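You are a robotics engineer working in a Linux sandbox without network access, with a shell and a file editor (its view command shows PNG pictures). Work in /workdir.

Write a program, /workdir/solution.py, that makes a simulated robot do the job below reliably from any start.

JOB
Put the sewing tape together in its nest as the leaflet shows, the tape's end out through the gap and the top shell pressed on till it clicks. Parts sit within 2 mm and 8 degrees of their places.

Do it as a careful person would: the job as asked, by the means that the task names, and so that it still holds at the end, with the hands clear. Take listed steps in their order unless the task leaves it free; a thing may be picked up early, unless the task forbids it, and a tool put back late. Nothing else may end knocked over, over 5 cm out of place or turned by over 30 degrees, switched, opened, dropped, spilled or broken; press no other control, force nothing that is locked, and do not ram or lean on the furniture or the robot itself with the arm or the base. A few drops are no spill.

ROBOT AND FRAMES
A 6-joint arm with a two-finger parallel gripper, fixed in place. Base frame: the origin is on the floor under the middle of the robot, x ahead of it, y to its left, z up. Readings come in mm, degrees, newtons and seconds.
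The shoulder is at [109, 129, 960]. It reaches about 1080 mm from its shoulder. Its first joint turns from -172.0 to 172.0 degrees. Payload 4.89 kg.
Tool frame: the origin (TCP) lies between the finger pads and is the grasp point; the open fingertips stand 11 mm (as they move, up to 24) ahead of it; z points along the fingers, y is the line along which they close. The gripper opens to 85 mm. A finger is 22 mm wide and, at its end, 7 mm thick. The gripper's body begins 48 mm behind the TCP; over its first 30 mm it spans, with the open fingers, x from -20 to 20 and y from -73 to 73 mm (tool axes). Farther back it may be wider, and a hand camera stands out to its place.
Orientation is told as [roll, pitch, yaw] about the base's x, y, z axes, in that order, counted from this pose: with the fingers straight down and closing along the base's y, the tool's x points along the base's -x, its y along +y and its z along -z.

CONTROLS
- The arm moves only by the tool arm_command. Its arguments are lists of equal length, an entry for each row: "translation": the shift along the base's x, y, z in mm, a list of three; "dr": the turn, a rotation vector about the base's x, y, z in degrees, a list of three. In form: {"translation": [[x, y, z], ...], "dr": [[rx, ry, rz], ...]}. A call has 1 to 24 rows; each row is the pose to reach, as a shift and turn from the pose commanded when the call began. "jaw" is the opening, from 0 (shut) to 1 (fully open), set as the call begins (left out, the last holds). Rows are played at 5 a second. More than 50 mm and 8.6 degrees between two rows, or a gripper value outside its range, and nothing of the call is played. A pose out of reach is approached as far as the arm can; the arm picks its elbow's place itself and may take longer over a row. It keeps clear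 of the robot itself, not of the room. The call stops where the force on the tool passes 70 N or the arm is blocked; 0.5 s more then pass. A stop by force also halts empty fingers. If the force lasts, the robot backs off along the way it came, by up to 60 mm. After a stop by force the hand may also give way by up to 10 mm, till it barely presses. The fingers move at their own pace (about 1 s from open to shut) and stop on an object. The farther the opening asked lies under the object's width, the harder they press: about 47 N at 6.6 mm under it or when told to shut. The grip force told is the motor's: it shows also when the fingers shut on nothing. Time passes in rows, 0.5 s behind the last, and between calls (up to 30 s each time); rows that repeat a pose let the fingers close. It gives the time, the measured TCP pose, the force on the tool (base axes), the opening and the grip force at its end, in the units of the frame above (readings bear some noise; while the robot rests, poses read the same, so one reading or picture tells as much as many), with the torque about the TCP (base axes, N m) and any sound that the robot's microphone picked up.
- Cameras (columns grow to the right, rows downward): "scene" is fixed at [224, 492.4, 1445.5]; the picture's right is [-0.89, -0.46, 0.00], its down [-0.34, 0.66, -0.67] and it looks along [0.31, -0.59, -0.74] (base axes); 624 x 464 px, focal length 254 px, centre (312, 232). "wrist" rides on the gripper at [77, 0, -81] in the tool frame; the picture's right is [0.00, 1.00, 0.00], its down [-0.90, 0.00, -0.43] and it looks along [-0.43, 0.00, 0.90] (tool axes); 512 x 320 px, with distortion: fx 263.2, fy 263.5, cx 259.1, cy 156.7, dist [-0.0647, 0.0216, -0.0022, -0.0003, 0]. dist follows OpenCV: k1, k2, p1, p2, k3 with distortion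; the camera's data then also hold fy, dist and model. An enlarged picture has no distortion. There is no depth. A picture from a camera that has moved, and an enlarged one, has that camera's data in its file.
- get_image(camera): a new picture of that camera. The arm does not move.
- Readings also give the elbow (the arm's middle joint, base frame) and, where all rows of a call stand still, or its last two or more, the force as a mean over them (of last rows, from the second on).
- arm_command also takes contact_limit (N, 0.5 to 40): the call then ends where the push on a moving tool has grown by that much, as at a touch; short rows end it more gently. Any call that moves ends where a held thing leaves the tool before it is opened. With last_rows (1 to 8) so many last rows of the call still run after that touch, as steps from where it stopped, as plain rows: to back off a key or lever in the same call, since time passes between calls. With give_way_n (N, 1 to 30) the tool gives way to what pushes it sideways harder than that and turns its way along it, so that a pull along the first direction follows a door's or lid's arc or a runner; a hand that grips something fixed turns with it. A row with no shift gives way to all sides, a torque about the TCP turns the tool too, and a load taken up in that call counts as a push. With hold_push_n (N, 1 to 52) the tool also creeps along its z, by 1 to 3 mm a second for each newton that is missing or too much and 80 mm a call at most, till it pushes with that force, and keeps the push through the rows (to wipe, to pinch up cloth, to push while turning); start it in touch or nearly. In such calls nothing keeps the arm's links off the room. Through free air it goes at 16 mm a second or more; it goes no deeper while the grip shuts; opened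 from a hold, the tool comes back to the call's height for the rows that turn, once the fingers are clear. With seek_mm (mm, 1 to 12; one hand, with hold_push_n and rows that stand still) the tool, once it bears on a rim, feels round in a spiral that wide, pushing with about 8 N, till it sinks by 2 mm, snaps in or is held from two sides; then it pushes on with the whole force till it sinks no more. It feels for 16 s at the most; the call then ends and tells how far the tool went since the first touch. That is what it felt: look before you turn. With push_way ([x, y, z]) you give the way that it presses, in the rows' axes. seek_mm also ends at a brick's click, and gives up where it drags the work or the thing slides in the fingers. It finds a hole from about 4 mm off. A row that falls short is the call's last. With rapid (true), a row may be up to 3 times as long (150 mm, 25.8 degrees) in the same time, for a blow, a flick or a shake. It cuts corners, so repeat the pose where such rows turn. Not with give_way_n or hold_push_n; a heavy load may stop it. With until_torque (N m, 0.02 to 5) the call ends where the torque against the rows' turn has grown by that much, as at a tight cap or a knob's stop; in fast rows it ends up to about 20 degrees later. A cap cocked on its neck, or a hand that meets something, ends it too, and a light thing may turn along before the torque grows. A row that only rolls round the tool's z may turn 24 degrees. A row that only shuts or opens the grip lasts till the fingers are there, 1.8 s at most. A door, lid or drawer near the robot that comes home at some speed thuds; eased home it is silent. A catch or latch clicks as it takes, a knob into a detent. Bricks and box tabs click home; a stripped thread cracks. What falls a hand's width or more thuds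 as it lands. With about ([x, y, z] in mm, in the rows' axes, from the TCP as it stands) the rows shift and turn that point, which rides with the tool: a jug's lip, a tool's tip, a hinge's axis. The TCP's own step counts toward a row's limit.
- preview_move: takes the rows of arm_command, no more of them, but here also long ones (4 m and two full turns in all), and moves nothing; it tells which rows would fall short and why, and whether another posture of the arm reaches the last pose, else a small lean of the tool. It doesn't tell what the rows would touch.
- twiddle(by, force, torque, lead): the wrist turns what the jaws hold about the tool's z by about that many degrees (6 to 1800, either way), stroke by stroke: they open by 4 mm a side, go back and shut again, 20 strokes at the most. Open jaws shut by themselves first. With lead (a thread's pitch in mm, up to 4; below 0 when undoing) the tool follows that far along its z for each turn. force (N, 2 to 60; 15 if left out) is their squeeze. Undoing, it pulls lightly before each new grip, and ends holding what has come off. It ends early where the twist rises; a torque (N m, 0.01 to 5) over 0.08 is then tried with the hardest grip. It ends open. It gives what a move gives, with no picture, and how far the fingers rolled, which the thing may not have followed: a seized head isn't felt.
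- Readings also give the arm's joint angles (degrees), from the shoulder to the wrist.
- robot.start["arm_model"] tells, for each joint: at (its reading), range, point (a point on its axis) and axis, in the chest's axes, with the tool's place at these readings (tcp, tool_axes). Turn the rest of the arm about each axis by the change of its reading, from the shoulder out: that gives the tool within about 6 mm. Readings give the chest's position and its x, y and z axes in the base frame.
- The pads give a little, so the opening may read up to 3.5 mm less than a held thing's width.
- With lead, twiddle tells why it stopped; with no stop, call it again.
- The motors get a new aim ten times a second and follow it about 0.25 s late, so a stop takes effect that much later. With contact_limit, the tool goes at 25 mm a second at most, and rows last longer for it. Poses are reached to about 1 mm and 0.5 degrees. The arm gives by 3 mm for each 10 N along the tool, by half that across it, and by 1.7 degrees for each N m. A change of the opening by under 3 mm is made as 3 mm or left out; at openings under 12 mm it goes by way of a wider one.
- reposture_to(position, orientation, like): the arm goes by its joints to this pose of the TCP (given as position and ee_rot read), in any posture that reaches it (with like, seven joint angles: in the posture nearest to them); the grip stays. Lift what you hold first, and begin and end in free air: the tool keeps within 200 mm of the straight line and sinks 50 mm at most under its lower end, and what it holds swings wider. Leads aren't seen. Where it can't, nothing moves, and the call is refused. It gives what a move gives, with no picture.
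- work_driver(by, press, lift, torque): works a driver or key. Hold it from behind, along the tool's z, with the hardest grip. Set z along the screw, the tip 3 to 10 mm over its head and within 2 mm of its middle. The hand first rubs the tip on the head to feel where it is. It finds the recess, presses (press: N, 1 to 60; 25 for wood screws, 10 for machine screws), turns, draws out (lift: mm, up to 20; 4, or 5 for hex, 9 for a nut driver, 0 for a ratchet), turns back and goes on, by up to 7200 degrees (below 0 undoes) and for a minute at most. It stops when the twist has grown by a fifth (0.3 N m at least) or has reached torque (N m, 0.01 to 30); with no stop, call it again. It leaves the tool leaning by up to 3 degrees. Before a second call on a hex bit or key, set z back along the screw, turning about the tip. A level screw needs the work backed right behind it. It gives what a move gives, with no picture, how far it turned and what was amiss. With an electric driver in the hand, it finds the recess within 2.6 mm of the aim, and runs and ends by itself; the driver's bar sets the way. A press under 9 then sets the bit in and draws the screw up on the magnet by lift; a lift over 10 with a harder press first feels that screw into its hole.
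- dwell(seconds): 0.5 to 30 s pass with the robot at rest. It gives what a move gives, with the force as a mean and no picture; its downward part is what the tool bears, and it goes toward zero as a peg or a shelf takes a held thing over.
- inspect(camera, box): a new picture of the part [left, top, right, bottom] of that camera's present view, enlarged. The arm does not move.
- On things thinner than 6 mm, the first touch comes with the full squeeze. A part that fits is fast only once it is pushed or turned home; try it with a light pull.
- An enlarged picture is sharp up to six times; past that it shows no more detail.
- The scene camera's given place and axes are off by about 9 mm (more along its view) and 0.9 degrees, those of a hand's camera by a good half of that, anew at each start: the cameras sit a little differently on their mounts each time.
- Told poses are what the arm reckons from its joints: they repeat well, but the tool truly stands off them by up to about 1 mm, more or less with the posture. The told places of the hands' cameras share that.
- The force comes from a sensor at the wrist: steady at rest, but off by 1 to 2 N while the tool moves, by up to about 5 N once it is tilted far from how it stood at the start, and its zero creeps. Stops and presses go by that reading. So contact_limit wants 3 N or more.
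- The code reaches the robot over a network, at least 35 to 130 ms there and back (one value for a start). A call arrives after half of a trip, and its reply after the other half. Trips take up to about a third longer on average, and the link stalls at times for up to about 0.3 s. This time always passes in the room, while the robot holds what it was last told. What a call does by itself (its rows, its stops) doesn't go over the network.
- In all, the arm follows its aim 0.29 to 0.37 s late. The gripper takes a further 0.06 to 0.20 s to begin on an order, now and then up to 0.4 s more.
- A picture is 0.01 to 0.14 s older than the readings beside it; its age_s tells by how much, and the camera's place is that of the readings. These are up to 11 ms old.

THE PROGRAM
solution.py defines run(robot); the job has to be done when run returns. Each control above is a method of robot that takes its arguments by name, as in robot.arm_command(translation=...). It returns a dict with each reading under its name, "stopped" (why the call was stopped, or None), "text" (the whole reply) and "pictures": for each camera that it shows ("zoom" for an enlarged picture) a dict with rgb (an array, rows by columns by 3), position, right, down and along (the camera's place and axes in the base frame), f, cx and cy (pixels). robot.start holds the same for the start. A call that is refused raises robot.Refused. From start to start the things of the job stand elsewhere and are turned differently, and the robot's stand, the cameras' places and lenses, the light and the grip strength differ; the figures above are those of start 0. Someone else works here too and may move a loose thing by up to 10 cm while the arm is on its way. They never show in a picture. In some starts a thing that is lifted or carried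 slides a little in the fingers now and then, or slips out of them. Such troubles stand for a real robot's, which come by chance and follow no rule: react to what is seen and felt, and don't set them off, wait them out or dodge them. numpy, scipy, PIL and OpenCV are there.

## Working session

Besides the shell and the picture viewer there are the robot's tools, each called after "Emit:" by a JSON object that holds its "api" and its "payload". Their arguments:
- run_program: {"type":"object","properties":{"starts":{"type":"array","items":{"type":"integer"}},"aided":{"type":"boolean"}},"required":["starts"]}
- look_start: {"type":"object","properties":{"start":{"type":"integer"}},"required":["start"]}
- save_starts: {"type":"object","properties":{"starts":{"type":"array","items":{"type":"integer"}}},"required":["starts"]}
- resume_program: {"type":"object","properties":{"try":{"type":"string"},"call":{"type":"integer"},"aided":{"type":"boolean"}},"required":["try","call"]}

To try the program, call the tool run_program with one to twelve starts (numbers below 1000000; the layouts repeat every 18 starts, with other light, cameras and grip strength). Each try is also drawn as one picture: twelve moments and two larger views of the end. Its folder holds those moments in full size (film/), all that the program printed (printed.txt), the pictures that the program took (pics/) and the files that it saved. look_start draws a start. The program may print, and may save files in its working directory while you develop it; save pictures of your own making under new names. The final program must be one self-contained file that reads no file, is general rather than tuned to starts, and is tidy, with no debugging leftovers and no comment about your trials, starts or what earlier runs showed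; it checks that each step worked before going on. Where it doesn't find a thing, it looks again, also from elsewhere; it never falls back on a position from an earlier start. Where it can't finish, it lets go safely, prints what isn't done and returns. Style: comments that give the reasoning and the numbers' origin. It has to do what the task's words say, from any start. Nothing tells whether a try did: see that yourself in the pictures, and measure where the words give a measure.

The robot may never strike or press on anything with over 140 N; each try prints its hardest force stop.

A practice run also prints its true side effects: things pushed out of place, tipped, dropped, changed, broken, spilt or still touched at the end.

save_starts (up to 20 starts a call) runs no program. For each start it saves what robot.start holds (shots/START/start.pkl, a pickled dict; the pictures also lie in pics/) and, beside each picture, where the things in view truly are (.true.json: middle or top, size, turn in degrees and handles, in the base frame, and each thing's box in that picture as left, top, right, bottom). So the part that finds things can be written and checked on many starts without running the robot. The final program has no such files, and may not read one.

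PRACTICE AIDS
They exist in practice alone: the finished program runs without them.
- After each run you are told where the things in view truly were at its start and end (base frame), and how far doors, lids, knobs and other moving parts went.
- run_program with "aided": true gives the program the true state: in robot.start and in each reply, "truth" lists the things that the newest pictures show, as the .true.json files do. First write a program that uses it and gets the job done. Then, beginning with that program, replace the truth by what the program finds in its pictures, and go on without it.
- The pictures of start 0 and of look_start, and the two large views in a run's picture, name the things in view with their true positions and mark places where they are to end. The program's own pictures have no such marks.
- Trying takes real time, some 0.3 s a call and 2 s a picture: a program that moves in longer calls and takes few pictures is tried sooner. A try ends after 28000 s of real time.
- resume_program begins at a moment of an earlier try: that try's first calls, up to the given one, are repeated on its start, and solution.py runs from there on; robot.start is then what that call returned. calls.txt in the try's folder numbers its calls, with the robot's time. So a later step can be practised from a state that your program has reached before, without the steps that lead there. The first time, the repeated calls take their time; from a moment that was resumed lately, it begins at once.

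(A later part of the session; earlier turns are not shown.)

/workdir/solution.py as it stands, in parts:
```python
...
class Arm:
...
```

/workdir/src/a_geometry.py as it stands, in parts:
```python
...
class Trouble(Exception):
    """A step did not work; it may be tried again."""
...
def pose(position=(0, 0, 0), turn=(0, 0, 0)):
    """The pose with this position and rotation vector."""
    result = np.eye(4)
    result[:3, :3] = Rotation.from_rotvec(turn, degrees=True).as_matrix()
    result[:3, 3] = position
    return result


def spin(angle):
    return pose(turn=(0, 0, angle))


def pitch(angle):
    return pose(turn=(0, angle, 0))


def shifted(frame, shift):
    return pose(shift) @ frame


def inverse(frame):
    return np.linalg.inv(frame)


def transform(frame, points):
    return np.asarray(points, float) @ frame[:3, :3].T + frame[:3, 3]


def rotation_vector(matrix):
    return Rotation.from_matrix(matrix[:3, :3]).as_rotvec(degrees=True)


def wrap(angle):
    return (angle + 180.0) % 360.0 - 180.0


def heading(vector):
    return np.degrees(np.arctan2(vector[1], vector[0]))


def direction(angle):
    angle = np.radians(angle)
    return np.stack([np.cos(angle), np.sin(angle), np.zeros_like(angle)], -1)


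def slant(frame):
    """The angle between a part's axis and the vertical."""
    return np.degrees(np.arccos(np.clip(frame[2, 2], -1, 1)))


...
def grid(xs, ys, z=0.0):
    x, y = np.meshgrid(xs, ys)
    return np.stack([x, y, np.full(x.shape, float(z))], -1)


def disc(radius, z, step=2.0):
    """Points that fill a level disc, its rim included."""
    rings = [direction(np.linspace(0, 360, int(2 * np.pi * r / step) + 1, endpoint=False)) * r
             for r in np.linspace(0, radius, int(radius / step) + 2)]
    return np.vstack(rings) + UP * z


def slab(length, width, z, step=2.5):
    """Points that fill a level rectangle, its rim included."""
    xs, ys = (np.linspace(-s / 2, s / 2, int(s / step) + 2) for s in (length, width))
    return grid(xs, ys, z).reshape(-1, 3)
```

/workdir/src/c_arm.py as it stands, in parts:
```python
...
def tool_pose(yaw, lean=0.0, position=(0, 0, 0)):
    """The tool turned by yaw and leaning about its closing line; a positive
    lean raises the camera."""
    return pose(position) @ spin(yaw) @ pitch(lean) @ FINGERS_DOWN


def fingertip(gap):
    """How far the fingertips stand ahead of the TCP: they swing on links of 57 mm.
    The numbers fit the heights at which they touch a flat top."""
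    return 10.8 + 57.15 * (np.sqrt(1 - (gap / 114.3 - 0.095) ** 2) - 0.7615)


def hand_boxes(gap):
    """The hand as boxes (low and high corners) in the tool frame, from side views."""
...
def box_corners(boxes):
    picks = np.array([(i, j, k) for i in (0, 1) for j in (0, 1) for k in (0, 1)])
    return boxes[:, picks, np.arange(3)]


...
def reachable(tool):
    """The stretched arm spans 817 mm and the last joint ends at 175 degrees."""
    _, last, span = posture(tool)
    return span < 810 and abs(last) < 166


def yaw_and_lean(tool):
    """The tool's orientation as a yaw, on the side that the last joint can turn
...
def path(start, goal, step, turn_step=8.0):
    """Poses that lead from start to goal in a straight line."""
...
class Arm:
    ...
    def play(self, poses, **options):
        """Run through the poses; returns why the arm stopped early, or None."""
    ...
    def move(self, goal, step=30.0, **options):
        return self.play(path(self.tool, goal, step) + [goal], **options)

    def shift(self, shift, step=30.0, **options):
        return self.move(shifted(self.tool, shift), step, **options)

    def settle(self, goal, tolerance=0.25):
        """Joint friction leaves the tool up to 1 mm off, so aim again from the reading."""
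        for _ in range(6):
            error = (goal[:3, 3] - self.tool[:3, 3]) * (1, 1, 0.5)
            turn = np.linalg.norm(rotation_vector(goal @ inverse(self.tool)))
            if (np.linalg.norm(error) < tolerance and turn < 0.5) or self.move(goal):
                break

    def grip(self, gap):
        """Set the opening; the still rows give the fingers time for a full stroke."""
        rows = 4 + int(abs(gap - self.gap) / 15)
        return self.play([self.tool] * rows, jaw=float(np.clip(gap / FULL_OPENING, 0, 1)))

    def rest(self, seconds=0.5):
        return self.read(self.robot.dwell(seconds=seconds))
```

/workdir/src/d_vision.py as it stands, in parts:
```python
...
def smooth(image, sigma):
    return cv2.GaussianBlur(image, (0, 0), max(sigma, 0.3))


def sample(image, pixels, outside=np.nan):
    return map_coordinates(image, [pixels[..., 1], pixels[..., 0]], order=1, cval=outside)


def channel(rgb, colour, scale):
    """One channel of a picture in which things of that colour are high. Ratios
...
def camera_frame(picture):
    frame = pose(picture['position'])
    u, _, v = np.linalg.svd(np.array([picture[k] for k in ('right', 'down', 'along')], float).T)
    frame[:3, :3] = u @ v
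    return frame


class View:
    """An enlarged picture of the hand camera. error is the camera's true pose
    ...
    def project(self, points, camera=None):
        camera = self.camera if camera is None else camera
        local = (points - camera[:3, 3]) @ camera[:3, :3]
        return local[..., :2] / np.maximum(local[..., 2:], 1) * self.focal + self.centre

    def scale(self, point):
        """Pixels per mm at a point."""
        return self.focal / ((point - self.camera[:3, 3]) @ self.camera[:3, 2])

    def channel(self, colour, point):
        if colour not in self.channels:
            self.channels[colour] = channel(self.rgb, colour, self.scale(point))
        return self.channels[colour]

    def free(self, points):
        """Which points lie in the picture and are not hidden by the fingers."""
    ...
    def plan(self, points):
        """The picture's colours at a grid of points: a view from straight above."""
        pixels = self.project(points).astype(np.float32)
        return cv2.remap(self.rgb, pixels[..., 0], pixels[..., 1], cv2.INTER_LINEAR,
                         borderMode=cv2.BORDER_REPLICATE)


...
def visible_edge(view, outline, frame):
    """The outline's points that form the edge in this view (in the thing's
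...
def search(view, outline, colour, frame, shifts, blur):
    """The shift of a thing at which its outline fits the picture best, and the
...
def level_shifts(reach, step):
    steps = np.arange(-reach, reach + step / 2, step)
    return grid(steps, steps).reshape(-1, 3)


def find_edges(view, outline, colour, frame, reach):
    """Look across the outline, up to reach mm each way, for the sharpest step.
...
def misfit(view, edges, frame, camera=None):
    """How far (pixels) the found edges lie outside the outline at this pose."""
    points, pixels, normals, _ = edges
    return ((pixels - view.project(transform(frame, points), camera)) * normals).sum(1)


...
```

```bash
cd /workdir; cat > src/e_eye.py <<'EOF'


def key_angle(view, part, frame):
    """The turn of a keyed part about its axis, from the mark that it carries: the
    lower shell's eyelet, the spool's yellow tape, the top shell's white print.
    Returns the turned pose, or None if the mark does not show."""
    radii, height, half_width, offset = {
        LOWER.name: ((28.5, 34), 5.8, 7, 180),
        SPOOL.name: ((24, 30), 9.3, 2, 0),
        TOP.name: ((12.5, 23), 15.8, 44, 180)}[part.name]
    angles = np.arange(0, 360, 0.5)
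    points = transform(frame, direction(angles)[:, None] * np.arange(*radii, 0.25)[:, None] + UP * height)
    red, green, blue = np.moveaxis(view.rgb + 12, -1, 0)
    if part is LOWER:
        image = view.channel('red', frame[:3, 3]) > 0.3
    elif part is SPOOL:
        image = np.minimum(red, green) > 1.25 * blue
    else:
        size = int(2.5 * view.scale(frame[:3, 3])) | 1
        light = smooth(np.log(green), 0.7)
        image = cv2.morphologyEx(light, cv2.MORPH_TOPHAT, np.ones((size, size))) > 0.3
    marks = (sample(image.astype(np.float32), view.project(points), 0) * view.free(points)).mean(1)
    offsets = wrap(angles[None] - angles[:, None])
    middle = ((np.abs(offsets) <= half_width) @ marks).argmax()
    inside = np.abs(offsets[middle]) <= half_width + 5
    total = np.cumsum(marks[inside][np.argsort(offsets[middle][inside])])
    if total[-1] < 0.25 * half_width:
        return None
    # Midway between the mark's two ends, so that uneven letters do not matter.
    ends = np.interp(np.array([0.04, 0.96]) * total[-1], total, np.sort(offsets[middle][inside]))
    return frame @ spin(angles[middle] + ends.mean() + 0.25 + offset)


class Eye:
    """The hand camera."""

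    def __init__(self, robot, arm):
        self.robot, self.arm = robot, arm
        self.lens = robot.start['pictures']['wrist']
        self.mounts = [inverse(arm.tool) @ camera_frame(self.lens)]
        self.error = np.eye(4)

    @property
    def mount(self):
        """The camera's true pose in the tool frame; readings are averaged."""
        last = self.mounts[-1]
        changes = [inverse(last) @ m for m in self.mounts[1:] or self.mounts]
        mean = pose(np.mean([c[:3, 3] for c in changes], 0),
                    np.mean([rotation_vector(c) for c in changes], 0))
        return last @ mean @ self.error

    def take(self, box):
        picture = self.robot.inspect(camera='wrist', box=[int(round(v)) for v in box])['pictures']['zoom']
        self.mounts.append(inverse(self.arm.tool) @ camera_frame(picture))
        return View(picture, self.error, self.arm.tool, self.arm.gap)

    def zoom(self, point, size):
        """An enlarged view, about size mm high, round a point."""
        self.arm.rest()
        x, y, depth = transform(inverse(self.arm.tool @ self.mount), point)
        lens, radius2 = self.lens, (x * x + y * y) / depth ** 2
        focal = lens['f'] * (1 + lens['dist'][0] * radius2 + lens['dist'][1] * radius2 ** 2)
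        full = np.array(lens['rgb'].shape[1::-1]) / 2
        # Past six times an enlargement shows nothing more.
        half = full * np.clip(size / 2 * focal / depth / full[1], 1 / 6, 1)
        middle = np.clip(np.array([x, y]) / depth * focal + (lens['cx'], lens['cy']), half, 2 * full - half)
        return self.take(np.r_[middle - half, middle + half])

    def in_hand(self, point, size):
        """A view of what the fingers hold, free of the arm readings' noise."""
        view = self.zoom(point, size)
        view.camera = view.tool @ self.mount
        return view

    def pose_for(self, point, yaw, lean, distance, ray=11.5):
        """The tool pose at which the camera sees the point from this distance, on
        a ray that is ray degrees off the tool's z: above the fingers in the picture."""
        tool = tool_pose(yaw, lean)
        sight = self.mount[:3, 3] + distance * transform(pitch(-ray), UP)
        return shifted(tool, point - transform(tool, sight))

    def calibrate(self, views, frames, top):
        """Find the camera's error and the nest's pose from views at several yaws.
        Turning shows the camera's level offset; the plate's height (top), which
        was felt, gives the rest. Returns the nest's pose and the misfit in mm."""
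        edges = [find_edges(v, NEST_OUTLINE, 'dark', f, 0.6) for v, f in zip(views, frames)]
        start = frames[-1].copy()
        start[2, 3] = top

        def nest(x):
            return shifted(start @ spin(x[8]), (x[6], x[7], 0))

        def errors(x):
            error = pose(x[:3], x[3:6])
            return np.concatenate([misfit(v, e, nest(x), v.told @ error) / v.scale(start[:3, 3])
                                   for v, e in zip(views, edges)]) - x[9]

        x = least_squares(errors, np.zeros(10), loss='soft_l1', f_scale=0.3).x
        self.error = pose(x[:3], x[3:6])
        return nest(x), float(np.median(np.abs(errors(x))))
EOF
cat > src/g_job.py <<'EOF'


# ---------------------------------------------------------------- the job

CARRY_HEIGHT = 48.0     # over the bench; the open assembly, the tallest thing passed, is 40 high
TOUCH = 4.0             # N: just above the force reading's error in motion


class Job:
    def __init__(self, robot):
        self.robot = robot
        self.arm = Arm(robot)
        self.eye = Eye(robot, self.arm)
        self.bench = Bench()
        self.held = None        # the part in the hand
        self.hold = None        # its pose in the tool frame

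    # ------------------------------------------------------------ getting about

    def lowest(self, tool):
        """The height of the lowest point of the fingers and of what they hold."""
        points = box_corners(hand_boxes(self.arm.gap)).reshape(-1, 3)
        if self.held:
            points = np.vstack([points, transform(self.hold, self.held.surface()),
                                transform(self.hold, disc(self.held.radius, 0))])
        return transform(tool, points)[:, 2].min()

    def travel(self, goal):
        """Go up, across at a height that clears the bench's things, and down."""
        def raised(tool, height):
            return shifted(tool, UP * max(0.0, self.bench.height + height - self.lowest(tool)))

        obstacles = self.bench.leaflet_surface()
        for height in CARRY_HEIGHT + np.arange(0, 300, 25):
            start, end = raised(self.arm.tool, height), raised(goal, height)
            across = [raised(tool, height) for tool in path(start, end, 35)]
            if all(clearance(tool, self.arm.gap, obstacles) > 8 for tool in across):
                break
        poses = path(self.arm.tool, start, 15) + across + path(end, goal, 15) + [goal]
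        self.check(self.arm.play(poses))

    def check(self, stopped):
        if stopped:
            raise Trouble(f'the arm stopped: {stopped}')

    def look(self, point, size, distance=150.0, yaw=None):
        """A close view of a point, from straight above where reach and room allow."""
        yaw = yaw_and_lean(self.arm.tool)[0] if yaw is None else yaw
        options = [(abs(turn) / 90 + abs(lean - 11.5) / 8 + extra / 30, yaw + turn, lean, distance + extra)
                   for turn in range(-180, 180, 15) for lean in (11.5, 0, 22, -12, 33, -24, 44)
                   for extra in (0, 35, 80, 160)]
        obstacles = self.bench.surface()
        for _, *option in sorted(options):
            tool = self.eye.pose_for(point, *option)
            if (reachable(tool) and self.lowest(tool) > self.bench.height + 35
                    and clearance(tool, self.arm.gap, obstacles) > 12):
                self.travel(tool)
                return self.eye.zoom(point, size)
        raise Trouble('there is no place to look from')

    def lower(self, depth, limit=TOUCH, step=1.0):
        """Go straight down by depth or until the force has grown by limit."""
        return self.arm.play(path(self.arm.tool, shifted(self.arm.tool, -UP * depth), step),
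                             contact_limit=limit)

    # ------------------------------------------------------------ the nest

    def see_nest(self, view):
        frame, _ = search(view, NEST_OUTLINE, 'dark', self.bench.nest, level_shifts(24, 1.0), 1.2)
        frame, share = fit([view], NEST_OUTLINE, 'dark', frame, (3, 3, 10, 1, 1, 5))
        if share < 0.5:
            raise Trouble('the nest does not show')
        return frame

    def calibrate(self):
        bench, views, frames = self.bench, [], []
        middle = bench.nest[:3, 3]
        for yaw, distance in ((-100, 185), (-10, 280), (80, 185), (150, 185)):
            views.append(self.look(middle, 105, distance, yaw))
            frames.append(self.see_nest(views[-1]))
        bench.nest, _ = self.eye.calibrate(views, frames, np.mean([f[2, 3] for f in frames]))
        # Feel the plate's height with the fingertips, between the arcs.
        self.arm.grip(14)
        self.travel(tool_pose(90, 0, bench.nest[:3, 3] + UP * (fingertip(14) + 22)))
        if not self.lower(44, 3, 2.0):
            raise Trouble('the nest was not felt')
        self.arm.shift(UP * 2.5)
        self.lower(6, 3, 0.5)
        top = self.arm.tool[2, 3] - fingertip(self.arm.gap)
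        self.arm.shift(UP * 20)
        bench.nest, miss = self.eye.calibrate(views, frames, top)
        if miss > 0.4:
            raise Trouble('the views of the nest do not agree')
        bench.height = top - NEST_PLATE[2]
        bench.axis = bench.nest

    # ------------------------------------------------------------ picking

    def grasps(self, part, frame):
        """Ways to hold a part that stands upright, as (cost, yaw, tool pose about the
        part's foot). The tool leans only for reach, and is set off along its pads
        only for room. A leaning pad takes the part just inside its lowest corner."""
        tip = fingertip(part.width)
        for lean in (0, 10, 18, 26, 32, 38, -10, -18):
            if lean:
                inset = min(1.3 / np.tan(np.radians(abs(lean))), 6.0)
                corner = transform(tool_pose(0, lean), (-np.sign(lean) * 11, 0, tip))
                places = [(abs(lean) / 3 + 8, (-np.sign(lean) * inset, 0, part.tips - 0.2) - corner)]
            else:
                offsets = (0, 4, -4, 7.5, -7.5) if part.radius < 12 else (0,)
                places = [(abs(x) / 2, (x, 0, part.tips + tip)) for x in offsets]
            for cost, position in places:
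                yield cost, tool_pose(0, lean, position)

    def seats(self, part):
        turns = (0,) if part.keyed else range(0, 360, 10)
        return [shifted(self.bench.axis @ spin(turn), UP * part.seat) for turn in turns]

    def room(self, tool, part, obstacles):
        """The fingers' least distance to other things, open or shut."""
        if not (reachable(tool) and reachable(shifted(tool, UP * 45))):
            return -1.0
        return min(clearance(tool, gap, obstacles) for gap in (part.width, part.width + 6))

    def plan_grasp(self, part, frame):
        """The tool pose to take a part with, so that it can also be seated."""
        obstacles = self.bench.surface(without=part)
        yaw = yaw_and_lean(self.arm.tool)[0]
        base = pose(frame[:3, 3]) @ spin(heading(frame[:3, 0]))
        near = obstacles[np.hypot(*(obstacles - base[:3, 3]).T[:2]) < 260]
        best, best_cost = None, np.inf
        for cost, grasp in sorted(self.grasps(part, frame), key=lambda g: g[0]):
            for turn in range(0, 360, 5):
                if cost >= best_cost:
                    break
                hold = spin(turn) @ grasp
                tool = base @ hold
                room = self.room(tool, part, near)
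                if room > 0.7 and part.keyed:
                    room = min(room, self.room(self.seats(part)[0] @ hold, part, obstacles))
                if room > 0.7:
                    total = cost + 12 / min(room, 12) + abs(yaw_and_lean(tool)[0] - yaw) / 200
                    if total < best_cost:
                        best, best_cost = tool, total
        if best is None:
            raise Trouble(f'there is no room to grip the {part.name}')
        return best

    def middle(self, part, frame):
        return transform(frame, UP * part.height / 2)

    def view_size(self, part):
        return 2 * (np.hypot(*part.surface().T[:2]).max() + 7)

    def sight(self, part, guess):
        """Look at a part from above; returns the view and the part's pose in it."""
        view = self.look(self.middle(part, guess), self.view_size(part) + 8)
        step = min(part.radius / 12, 1.0)
        frame, _ = search(view, part.outline, part.colour, guess, level_shifts(10, step), step)
        frame, share = fit([view], part.outline, part.colour, frame, (2, 2, 4, 0.3, 0.3, 0))
        self.note('sight', part, frame, share, view)
        if share < 0.4:
            raise Trouble(f'the {part.name} is not where it was')
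        if part.keyed:
            frame = key_angle(view, part, frame)
            if frame is None:
                raise Trouble(f'the mark on the {part.name} does not show')
        return view, frame

    def second_sight(self, part, first, frame):
        """Look again from where the tool is now. The first view fixes a ray on which
        the part lies; this one tells where along it, and that it is still there."""
        view = self.eye.zoom(self.middle(part, frame), self.view_size(part) + 8)
        ray = frame[:3, 3] - first.camera[:3, 3]
        shifts = np.arange(-16, 16, 0.4)[:, None] * ray / np.linalg.norm(ray)
        frame, _ = search(view, part.outline, part.colour, frame, shifts, 0.4)
        frame, share = fit([first, view], part.outline, part.colour, frame, (2, 2, 3, 1, 1, 0))
        self.note('second', part, frame, share, view)
        if share < 0.35:
            raise Trouble(f'the {part.name} has moved')
        return frame

    def pick(self, part):
        arm = self.arm
        arm.grip(part.width + 6)
        first, frame = self.sight(part, self.bench.parts[part.name])
        self.travel(shifted(self.plan_grasp(part, frame), UP * (part.height + 22)))
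        frame = self.bench.parts[part.name] = self.second_sight(part, first, frame)
        tool = self.plan_grasp(part, frame)
        above = shifted(tool, UP * (part.height - part.tips + 5))
        if np.linalg.norm(yaw_and_lean(tool) - yaw_and_lean(arm.tool)) > 10:
            self.travel(above)
        arm.settle(above, 0.4)
        self.lower(arm.tool[2, 3] - tool[2, 3], step=2.0)
        if arm.tool[2, 3] > tool[2, 3] + 1.0:
            arm.shift(UP * 25)
            raise Trouble(f'the fingers met something beside the {part.name}')
        arm.settle(tool, 0.4)
        hold = inverse(arm.tool) @ frame
        hold[1, 3] = 0
        arm.grip(part.width - 4)
        self.say('gripped', arm.gap, arm.reply['finger_force'], arm.force)
        if not part.width - 3.7 < arm.gap < part.width + 1.5:
            arm.grip(part.width + 6)
            raise Trouble(f'the fingers did not close on the {part.name}')
        self.held, self.hold = part, hold
        self.see_hold()
        del self.bench.parts[part.name]
        self.check(arm.shift(UP * 25, 3.0))
        self.say('lifted', arm.gap, arm.reply['finger_force'], arm.force)
        self.see_hold()

    def see_hold(self):
        """Measure how the part lies in the hand."""
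        part, tool = self.held, self.arm.tool
        frame = tool @ self.hold
        view = self.eye.in_hand(self.middle(part, frame), self.view_size(part))
        frame = view.tool @ self.hold
        seen, share = fit([view], part.outline, part.colour, frame, (2, 0.3, 2, 0.5, 3, 0), view.tool[:3, :3])
        self.note('hold', part, seen, share, view)
        change = inverse(view.tool) @ seen
        self.say('hold change', change[:3, 3] - self.hold[:3, 3], rotation_vector(change @ inverse(self.hold)))

    # ------------------------------------------------------------ placing

    def plan_seat(self, part):
        obstacles = self.bench.surface()
        yaw = yaw_and_lean(self.arm.tool)[0]
        options = []
        for seat in self.seats(part):
            tool = seat @ inverse(self.hold)
            room = self.room(tool, part, obstacles)
            if room > 0.3:
                options.append((12 / min(room, 12) + abs(yaw_and_lean(tool)[0] - yaw) / 200, len(options), tool))
        if not options:
            raise Trouble(f'the {part.name} cannot be seated as it is held')
        return min(options)[2]

    def seat(self, part):
        arm, bench = self.arm, self.bench
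        tool = self.plan_seat(part)
        entry = bench.stack_top() - (bench.nest[2, 3] + part.seat) + 2.5
        self.travel(shifted(tool, UP * (entry + 8)))
        self.see_hold()
        arm.settle(shifted(tool, UP * entry))
        self.say('above', arm.tool[:3, 3] - tool[:3, 3])
        stopped = self.lower(arm.tool[2, 3] - tool[2, 3] + 2)
        self.say('seated', arm.tool[:3, 3] - tool[:3, 3], arm.force, stopped)
        if part is TOP:
            for _ in range(8):
                arm.shift(-UP * 1.5)
                self.say('press', arm.tool[:3, 3] - tool[:3, 3], arm.force, arm.reply['text'].split('chest axes')[-1][60:])
                if arm.force[2] > 45:
                    break
            arm.shift(UP * arm.force[2] * 0.28)
        self.see_hold()
        arm.grip(part.width + 5)
        self.held = None
        arm.shift(UP * 25, 5.0)
        bench.parts[part.name] = tool @ self.hold
        bench.seated.append(part)
        view, frame = self.sight(part, bench.parts[part.name])
        self.say('placed', (inverse(bench.nest) @ frame)[:3, 3], rotation_vector(inverse(bench.nest) @ frame))
        if part is LOWER:
            bench.axis = shifted(bench.nest, (frame[:3, 3] - bench.nest[:3, 3]) * (1, 1, 0))

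    def note(self, *_):
        pass

    def say(self, *_):
        pass
EOF
cat > src/f_bench.py <<'EOF'


# ---------------------------------------------------------------- the bench

def clearance(tool, gap, obstacles):
    """The least distance from the hand to points on the tops of other things.
    Points under the hand's lowest corner are passed over."""
    boxes = hand_boxes(gap)
    lowest = transform(tool, box_corners(boxes))[..., 2].min()
    points = transform(inverse(tool), obstacles[obstacles[:, 2] > lowest - 0.2])
    points = points[(np.abs(points[:, :2]) < 125).all(1)][:, None]
    outside = np.maximum(np.maximum(boxes[:, 0] - points, points - boxes[:, 1]), 0)
    return float(np.sqrt((outside ** 2).sum(2).min(initial=1e4)))


class Bench:
    """What is known of the bench: where things are and what is in the way."""

    def __init__(self):
        self.height = 730.0     # a usual bench; it is measured at the nest
        self.nest = None
        self.axis = None        # the nest's pose, centred on the seated lower shell
        self.leaflet = None     # origin in the middle of its lower edge, y up its face
        self.fixtures = np.zeros((0, 3))
        self.parts = {}
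        self.seated = []

    def leaflet_surface(self):
        if self.leaflet is None:
            return np.zeros((0, 3))
        return transform(self.leaflet, slab(440, 330, 0, 10) + (0, 165, 0))

    def surface(self, without=None):
        points = [self.leaflet_surface(), self.fixtures, transform(self.nest, NEST_SURFACE)]
        points += [transform(self.parts[part.name], part.surface())
                   for part in STEPS if part.name in self.parts and part is not without]
        return np.vstack(points)

    def stack_top(self):
        """The height of the highest point that a part has to pass on its way in."""
        return self.nest[2, 3] + max([3.9] + [part.seat + part.height for part in self.seated])
EOF
cat > dev/hook.py <<'EOF'


# ======== development hook ========
import pickle, time
np.set_printoptions(precision=2, suppress=True, linewidth=200)
TN={'lower shell':'lower tape shell','spring drum':'spring drum','spool':'tape spool','brake ring':'brake ring','button spring':'button spring','rewind button':'rewind button','top shell':'top tape shell'}
class Spy:
    def __init__(s,r):
        s.r=r; s.start=r.start; s.Refused=r.Refused; s.T={}; s.n=0; s.upd(r.start)
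    def upd(s,o):
        for t in o.get('truth',[]): s.T[t['name']]=t
    def __getattr__(s,k):
        f=getattr(s.r,k)
        def g(**kw):
            o=f(**kw); s.upd(o); s.n+=1
            if k=='inspect': s.pic=o['pictures']['zoom']
            for key in o:
                if 'sound' in key or 'heard' in key: print('   SOUND',key,o[key])
            return o
        return g
_cnt=[0]
def _note(self,tag,part,frame,share,view):
    _cnt[0]+=1; t=self.robot.T.get(TN.get(part.name)) 
    print(f'[{self.robot.n}] #{_cnt[0]} {tag} {part.name} foot',frame[:3,3],'yaw %.1f slant %.1f share %.2f'%(heading(frame[:3,0]),slant(frame),share), ('| true',t['centre'],t['foot_top_z'],t['yaw'],t['tilt']) if t else '')
    im=cv2.resize(view.rgb.clip(0,255).astype('u1'),None,fx=1.5,fy=1.5,interpolation=cv2.INTER_CUBIC)
    pts,_=visible_edge(view,part.outline,frame)
    for u in view.project(transform(frame,pts)): cv2.circle(im,tuple(np.round(u*1.5+.25).astype(int)),1,(0,255,255),-1)
    cv2.imwrite(f'n{_cnt[0]:03d}_{tag}.jpg',im[...,::-1])
    d={k:v for k,v in view.__dict__.items() if k!='channels'}; d['rgb']=d['rgb'].astype('u1')
    pickle.dump(dict(view=d,tag=tag,part=part.name,frame=frame,share=share,truth=t,hold=self.hold,nest=self.bench.nest),open(f'n{_cnt[0]:03d}_{tag}.pkl','wb'))
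def _say(self,*a): print(f'[{self.robot.n}]  ',*[round(x,2) if isinstance(x,float) else x for x in a])
Job.note=_note; Job.say=_say
EOF
cat > dev/run_aided.py <<'EOF'
def run(robot):
    robot=Spy(robot); job=Job(robot); b=job.bench; arm=job.arm
    arm.move(tool_pose(0,0,(arm.tool[0,3],min(arm.tool[1,3],250),1040)))
    for x,t in ((540,11.5),(720,11.5),(780,-12)):
        tool=tool_pose(0,t); arm.move(shifted(tool,np.array([x,200,1110])-transform(tool,job.eye.mount[:3,3]))); arm.rest()
        for box in ([50,20,270,180],[242,20,462,180]):
            v=job.eye.take(box)
            P=grid(np.arange(400,1000,1.),np.arange(-50,450,1.),744); im=v.plan(P)+5; ok=v.free(P)
            m=((im[...,2]>1.5*im[...,0])&ok).astype('f4'); 
            k=np.zeros((81,81),'f4'); q=np.round(transform(spin(-90),NEST_SURFACE[np.abs(NEST_SURFACE[:,2]-3.9)<.1])).astype(int); k[q[:,1]+40,q[:,0]+40]=1
            s=cv2.filter2D(m,-1,k/k.sum()-1/k.size); i=np.unravel_index(s.argmax(),s.shape)
            if b.nest is None or s.max()>best: best=s.max(); b.nest=pose(P[i]-UP*2)@spin(-90)
    L=robot.T['sewing tape leaflet']; b.leaflet=pose(L['centre'][:2]+[730])@spin(L['yaw'])@pose((0,-97,0),(54,0,0))
    print(b.nest[:3,3],best)
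    job.calibrate(); print('nest',b.nest[:3,3],heading(b.nest[:3,0]),'err',job.eye.error[:3,3],rotation_vector(job.eye.error))
    for p in STEPS:
        t=robot.T[TN[p.name]]; F=pose(t['centre'][:2]+[t['foot_top_z'][0]])@spin(t['yaw']-90)
        b.parts[p.name]=F@pose(({'lower shell':4,'spool':-8}.get(p.name,0),0,0))
    for p in STEPS:
        job.pick(p); job.seat(p)
    job.look(b.nest[:3,3],100)
EOF
cat > build.sh <<'EOF'
#!/bin/bash
# build.sh [dev files...]
cd /workdir; cat src/[a-z]_*.py "$@" > solution.py; python3 -m py_compile solution.py
EOF
chmod +x build.sh; ./build.sh dev/hook.py dev/run_aided.py
```

```text
(no output)
```

Emit:
{"api": "run_program", "payload": {"starts": [1], "aided": true}}

```text
start 1: the program crashed; ended at 56 s after 38 calls; force stops 0; side effects: none; picture: runs/009_start1/film.png
truly, at the start (base frame, mm): lower tape shell middle [660.0, 48.0, 740.0], turned -105.0 degrees; spring drum middle [610.0, 148.0, 734.0], turned 63.0 degrees; tape spool middle [525.0, 178.0, 737.0], turned -96.0 degrees; brake ring middle [897.0, 128.0, 751.0], turned 34.0 degrees; button spring middle [642.0, 230.0, 733.0], turned -96.0 degrees; rewind button middle [515.0, 108.0, 735.0], turned 54.0 degrees; top tape shell middle [611.0, 285.0, 738.0], turned -80.0 degrees; small parts board middle [892.0, 90.0, 741.0], turned 34.0 degrees; sewing tape leaflet middle [767.0, 439.0, 863.0], turned 1.0 degrees
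truly, at the end (base frame, mm): lower tape shell middle [660.0, 48.0, 740.0], turned -105.0 degrees; spring drum middle [610.0, 148.0, 734.0], turned 63.0 degrees; tape spool middle [525.0, 178.0, 737.0], turned -96.0 degrees; rewind button middle [515.0, 108.0, 735.0], turned 54.0 degrees; top tape shell middle [611.0, 285.0, 738.0], turned -80.0 degrees; small parts board middle [892.0, 90.0, 741.0], turned 34.0 degrees; sewing tape leaflet middle [767.0, 439.0, 863.0], turned 1.0 degrees
[712. 168. 742.] 0.6006527
nest [710.87 169.99 742.3 ] -106.68646035948986 err [-0.67 -0.36  2.58] [ 0.39 -3.69 16.14]
[35] #1 sight lower shell foot [656.71  47.82 729.73] yaw 165.0 slant 0.0 share 0.85 ('| true', [660.0, 48.0, 740.0], [730.0, 751.0], -105.0, 0)
[38] #2 second lower shell foot [656.72  47.78 729.74] yaw 148.8 slant 0.9 share 0.07 ('| true', [660.0, 48.0, 740.0], [730.0, 751.0], -105.0, 0)
Traceback (most recent call last):
  File "solution.py", line 964, in run
    job.pick(p); job.seat(p)
    ~~~~~~~~^^^
  File "solution.py", line 829, in pick
    frame = self.bench.parts[part.name] = self.second_sight(part, first, frame)
                                          ~~~~~~~~~~~~~~~~~^^^^^^^^^^^^^^^^^^^^
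  File "solution.py", line 821, in second_sight
    raise Trouble(f'the {part.name} has moved')
<run_path>.Trouble: the lower shell has moved
```

```bash
cd /workdir && ls && cat build.sh && wc -l src/*.py dev/*.py && cat src/a_geometry.py src/b_things.py
```

```text
__pycache__
build.sh
dev
pics
runs
shots
solution.py
src
start0
#!/bin/bash
# build.sh [dev files...]
cd /workdir; cat src/[a-z]_*.py "$@" > solution.py; python3 -m py_compile solution.py
  101 src/a_geometry.py
   95 src/b_things.py
  130 src/c_arm.py
  174 src/d_vision.py
  100 src/e_eye.py
   41 src/f_bench.py
  271 src/g_job.py
   33 dev/common.py
   38 dev/dims.py
   73 dev/fit0.py
   32 dev/hook.py
   13 dev/mont.py
   15 dev/ortho.py
   21 dev/run_aided.py
 1137 total
"""Put the sewing tape together in its nest, in the order of the leaflet.

The hand camera is first calibrated on the nest. Each part is then found in a
survey of the bench, measured from two close views by fitting its outline,
gripped where the fingers have room, measured again in the hand, lowered under
force control and checked in its seat. Units: mm, degrees, newtons.
"""
from dataclasses import dataclass, field

import cv2
import numpy as np
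from scipy.ndimage import map_coordinates
from scipy.optimize import least_squares
from scipy.spatial.transform import Rotation

UP = np.array([0.0, 0.0, 1.0])


class Trouble(Exception):
    """A step did not work; it may be tried again."""


class GiveUp(Exception):
    """The job cannot be finished."""


# ---------------------------------------------------------------- geometry
# A pose is a 4 x 4 matrix. A part's frame has its origin in the middle of its
# foot, z along its axis and, if it is keyed, x toward the tape's gap.

def pose(position=(0, 0, 0), turn=(0, 0, 0)):
    """The pose with this position and rotation vector."""
    result = np.eye(4)
    result[:3, :3] = Rotation.from_rotvec(turn, degrees=True).as_matrix()
    result[:3, 3] = position
    return result


def spin(angle):
    return pose(turn=(0, 0, angle))


def pitch(angle):
    return pose(turn=(0, angle, 0))


def shifted(frame, shift):
    return pose(shift) @ frame


def inverse(frame):
    return np.linalg.inv(frame)


def transform(frame, points):
    return np.asarray(points, float) @ frame[:3, :3].T + frame[:3, 3]


def rotation_vector(matrix):
    return Rotation.from_matrix(matrix[:3, :3]).as_rotvec(degrees=True)


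def wrap(angle):
    return (angle + 180.0) % 360.0 - 180.0


def heading(vector):
    return np.degrees(np.arctan2(vector[1], vector[0]))


def direction(angle):
    angle = np.radians(angle)
    return np.stack([np.cos(angle), np.sin(angle), np.zeros_like(angle)], -1)


def slant(frame):
    """The angle between a part's axis and the vertical."""
    return np.degrees(np.arccos(np.clip(frame[2, 2], -1, 1)))


def apart(a, b):
    """The level distance between two poses."""
    return float(np.hypot(*(a[:2, 3] - b[:2, 3])))


def grid(xs, ys, z=0.0):
    x, y = np.meshgrid(xs, ys)
    return np.stack([x, y, np.full(x.shape, float(z))], -1)


def disc(radius, z, step=2.0):
    """Points that fill a level disc, its rim included."""
    rings = [direction(np.linspace(0, 360, int(2 * np.pi * r / step) + 1, endpoint=False)) * r
             for r in np.linspace(0, radius, int(radius / step) + 2)]
    return np.vstack(rings) + UP * z


def slab(length, width, z, step=2.5):
    """Points that fill a level rectangle, its rim included."""
    xs, ys = (np.linspace(-s / 2, s / 2, int(s / step) + 2) for s in (length, width))
    return grid(xs, ys, z).reshape(-1, 3)


# ---------------------------------------------------------------- the things
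# All sizes were measured in calibrated, enlarged pictures of the things.

@dataclass
class Outline:
    """Samples of a thing's edges. Each sample has a normal and three candidate
    points; the one that stands out farthest in a picture is the visible edge."""
    points: np.ndarray
    normals: np.ndarray

    def __add__(self, other):
        return Outline(np.vstack([self.points, other.points]),
                       np.vstack([self.normals, other.normals]))


def rim(profile, hole=False, angles=np.arange(0, 360, 5.0)):
    """The outline of a round wall, given as up to three (radius, height) corners."""
    out = direction(np.asarray(angles, float))
    profile = (list(profile) * 3)[:3]
    points = np.stack([out * r + UP * z for r, z in profile], 1)
    return Outline(points, -out if hole else out)


def nest_outline():
    """The nest's four arcs: radii 27.3 to 34, 3.9 high, chamfered inside."""
    outline = Outline(np.zeros((0, 3, 3)), np.zeros((0, 3)))
    for first, last in NEST_ARCS:
        angles = np.arange(first + 4, last - 3.9, 2.0)
        outline += rim([(34, 0), (34, 3.9)], angles=angles)
        outline += rim([(27.3, 0), (27.3, 2.6), (28.6, 3.9)], hole=True, angles=angles)
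        for angle, side in ((first, -90), (last, 90)):
            for radius in (30, 31, 32, 33):
                end = rim([(radius, 0), (radius, 3.9)], angles=[angle])
                outline += Outline(end.points, direction(np.array([angle + side], float)))
    return outline


# The nest's frame lies on its plate, x toward the wide gap for the tape. The
# eyelet goes into the narrow gap on the other side.
NEST_ARCS = ((30, 58), (-58, -30), (122, 170), (-170, -122))
NEST_OUTLINE = nest_outline()
NEST_PLATE = (102.0, 110.0, 12.0)
NEST_BOLTS = np.array([(x, y, 0.0) for x in (-40, 40) for y in (-44, 44)])
NEST_SURFACE = np.vstack(
    [slab(*NEST_PLATE[:2], 0)]
    + [disc(6.5, 1.2) + bolt for bolt in NEST_BOLTS]
    + [disc(5.2, 6.0) + bolt for bolt in NEST_BOLTS]
    + [direction(np.arange(a, b + 1, 2.0)) * r + UP * 3.9
       for a, b in NEST_ARCS for r in (27.5, 29.5, 32, 34)])


@dataclass
class Part:
    name: str
    colour: str             # the picture channel in which its outline shows
    outline: Outline
    tiers: tuple            # (radius, height) of the cylinders that it is made of
    width: float            # across the wall that the fingers take
    tips: float             # the fingertips' height above its foot when it is gripped
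    seat: float             # its foot's height above the nest's plate when it is in place
    keyed: bool = False     # whether its turn about its axis matters
    extra: np.ndarray = field(default_factory=lambda: np.zeros((0, 3)))

    @property
    def radius(self):
        return max(r for r, _ in self.tiers)

    @property
    def height(self):
        return max(z for _, z in self.tiers)

    def surface(self):
        return np.vstack([disc(r, z) for r, z in self.tiers] + [self.extra])


LOWER = Part('lower shell', 'red', rim([(26.8, 0.3), (27, 7), (24.6, 9)]),
             ((27, 7), (24.9, 9), (2.9, 21)), 54, 1.5, 0.0, True,
             slab(8, 7.6, 6) + (-31, 0, 0))
DRUM = Part('spring drum', 'dark', rim([(9.95, 0.6), (9.95, 7.1), (9.2, 8)]),
            ((10, 8),), 20, 3.2, 2.0)
SPOOL = Part('spool', 'white', rim([(22.55, 0.3), (22.55, 10.7)]) + rim([(3.3, 14)], hole=True),
             ((22.5, 10.7), (12, 14)), 45, 7.8, 2.0, True,
             slab(16, 4, 10) + (30.5, 0, 0))
RING = Part('brake ring', 'green',
            rim([(17.7, 0), (17.7, 4)]) + rim([(12.4, 0.8), (12.4, 3.2), (13.1, 4)], hole=True),
            ((17.7, 4),), 35.4, 0.9, 12.7)
SPRING = Part('button spring', 'wire', rim([(4.3, 0.4), (4.3, 6.3)]),
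              ((4.3, 6.7),), 8.6, 1.9, 16.0)
BUTTON = Part('rewind button', 'white', rim([(10, 0.2), (10, 1.6), (6.1, 9)]) + rim([(6.05, 9)]),
              ((10, 1.6), (7, 9)), 14, 2.8, 18.0)
TOP = Part('top shell', 'red', rim([(27, 0.3), (27, 14.6), (26.3, 15.3)]) + rim([(7.35, 16.1)], hole=True),
           ((27, 16),), 54, 4.0, 7.0, True)
STEPS = (LOWER, DRUM, SPOOL, RING, SPRING, BUTTON, TOP)
```

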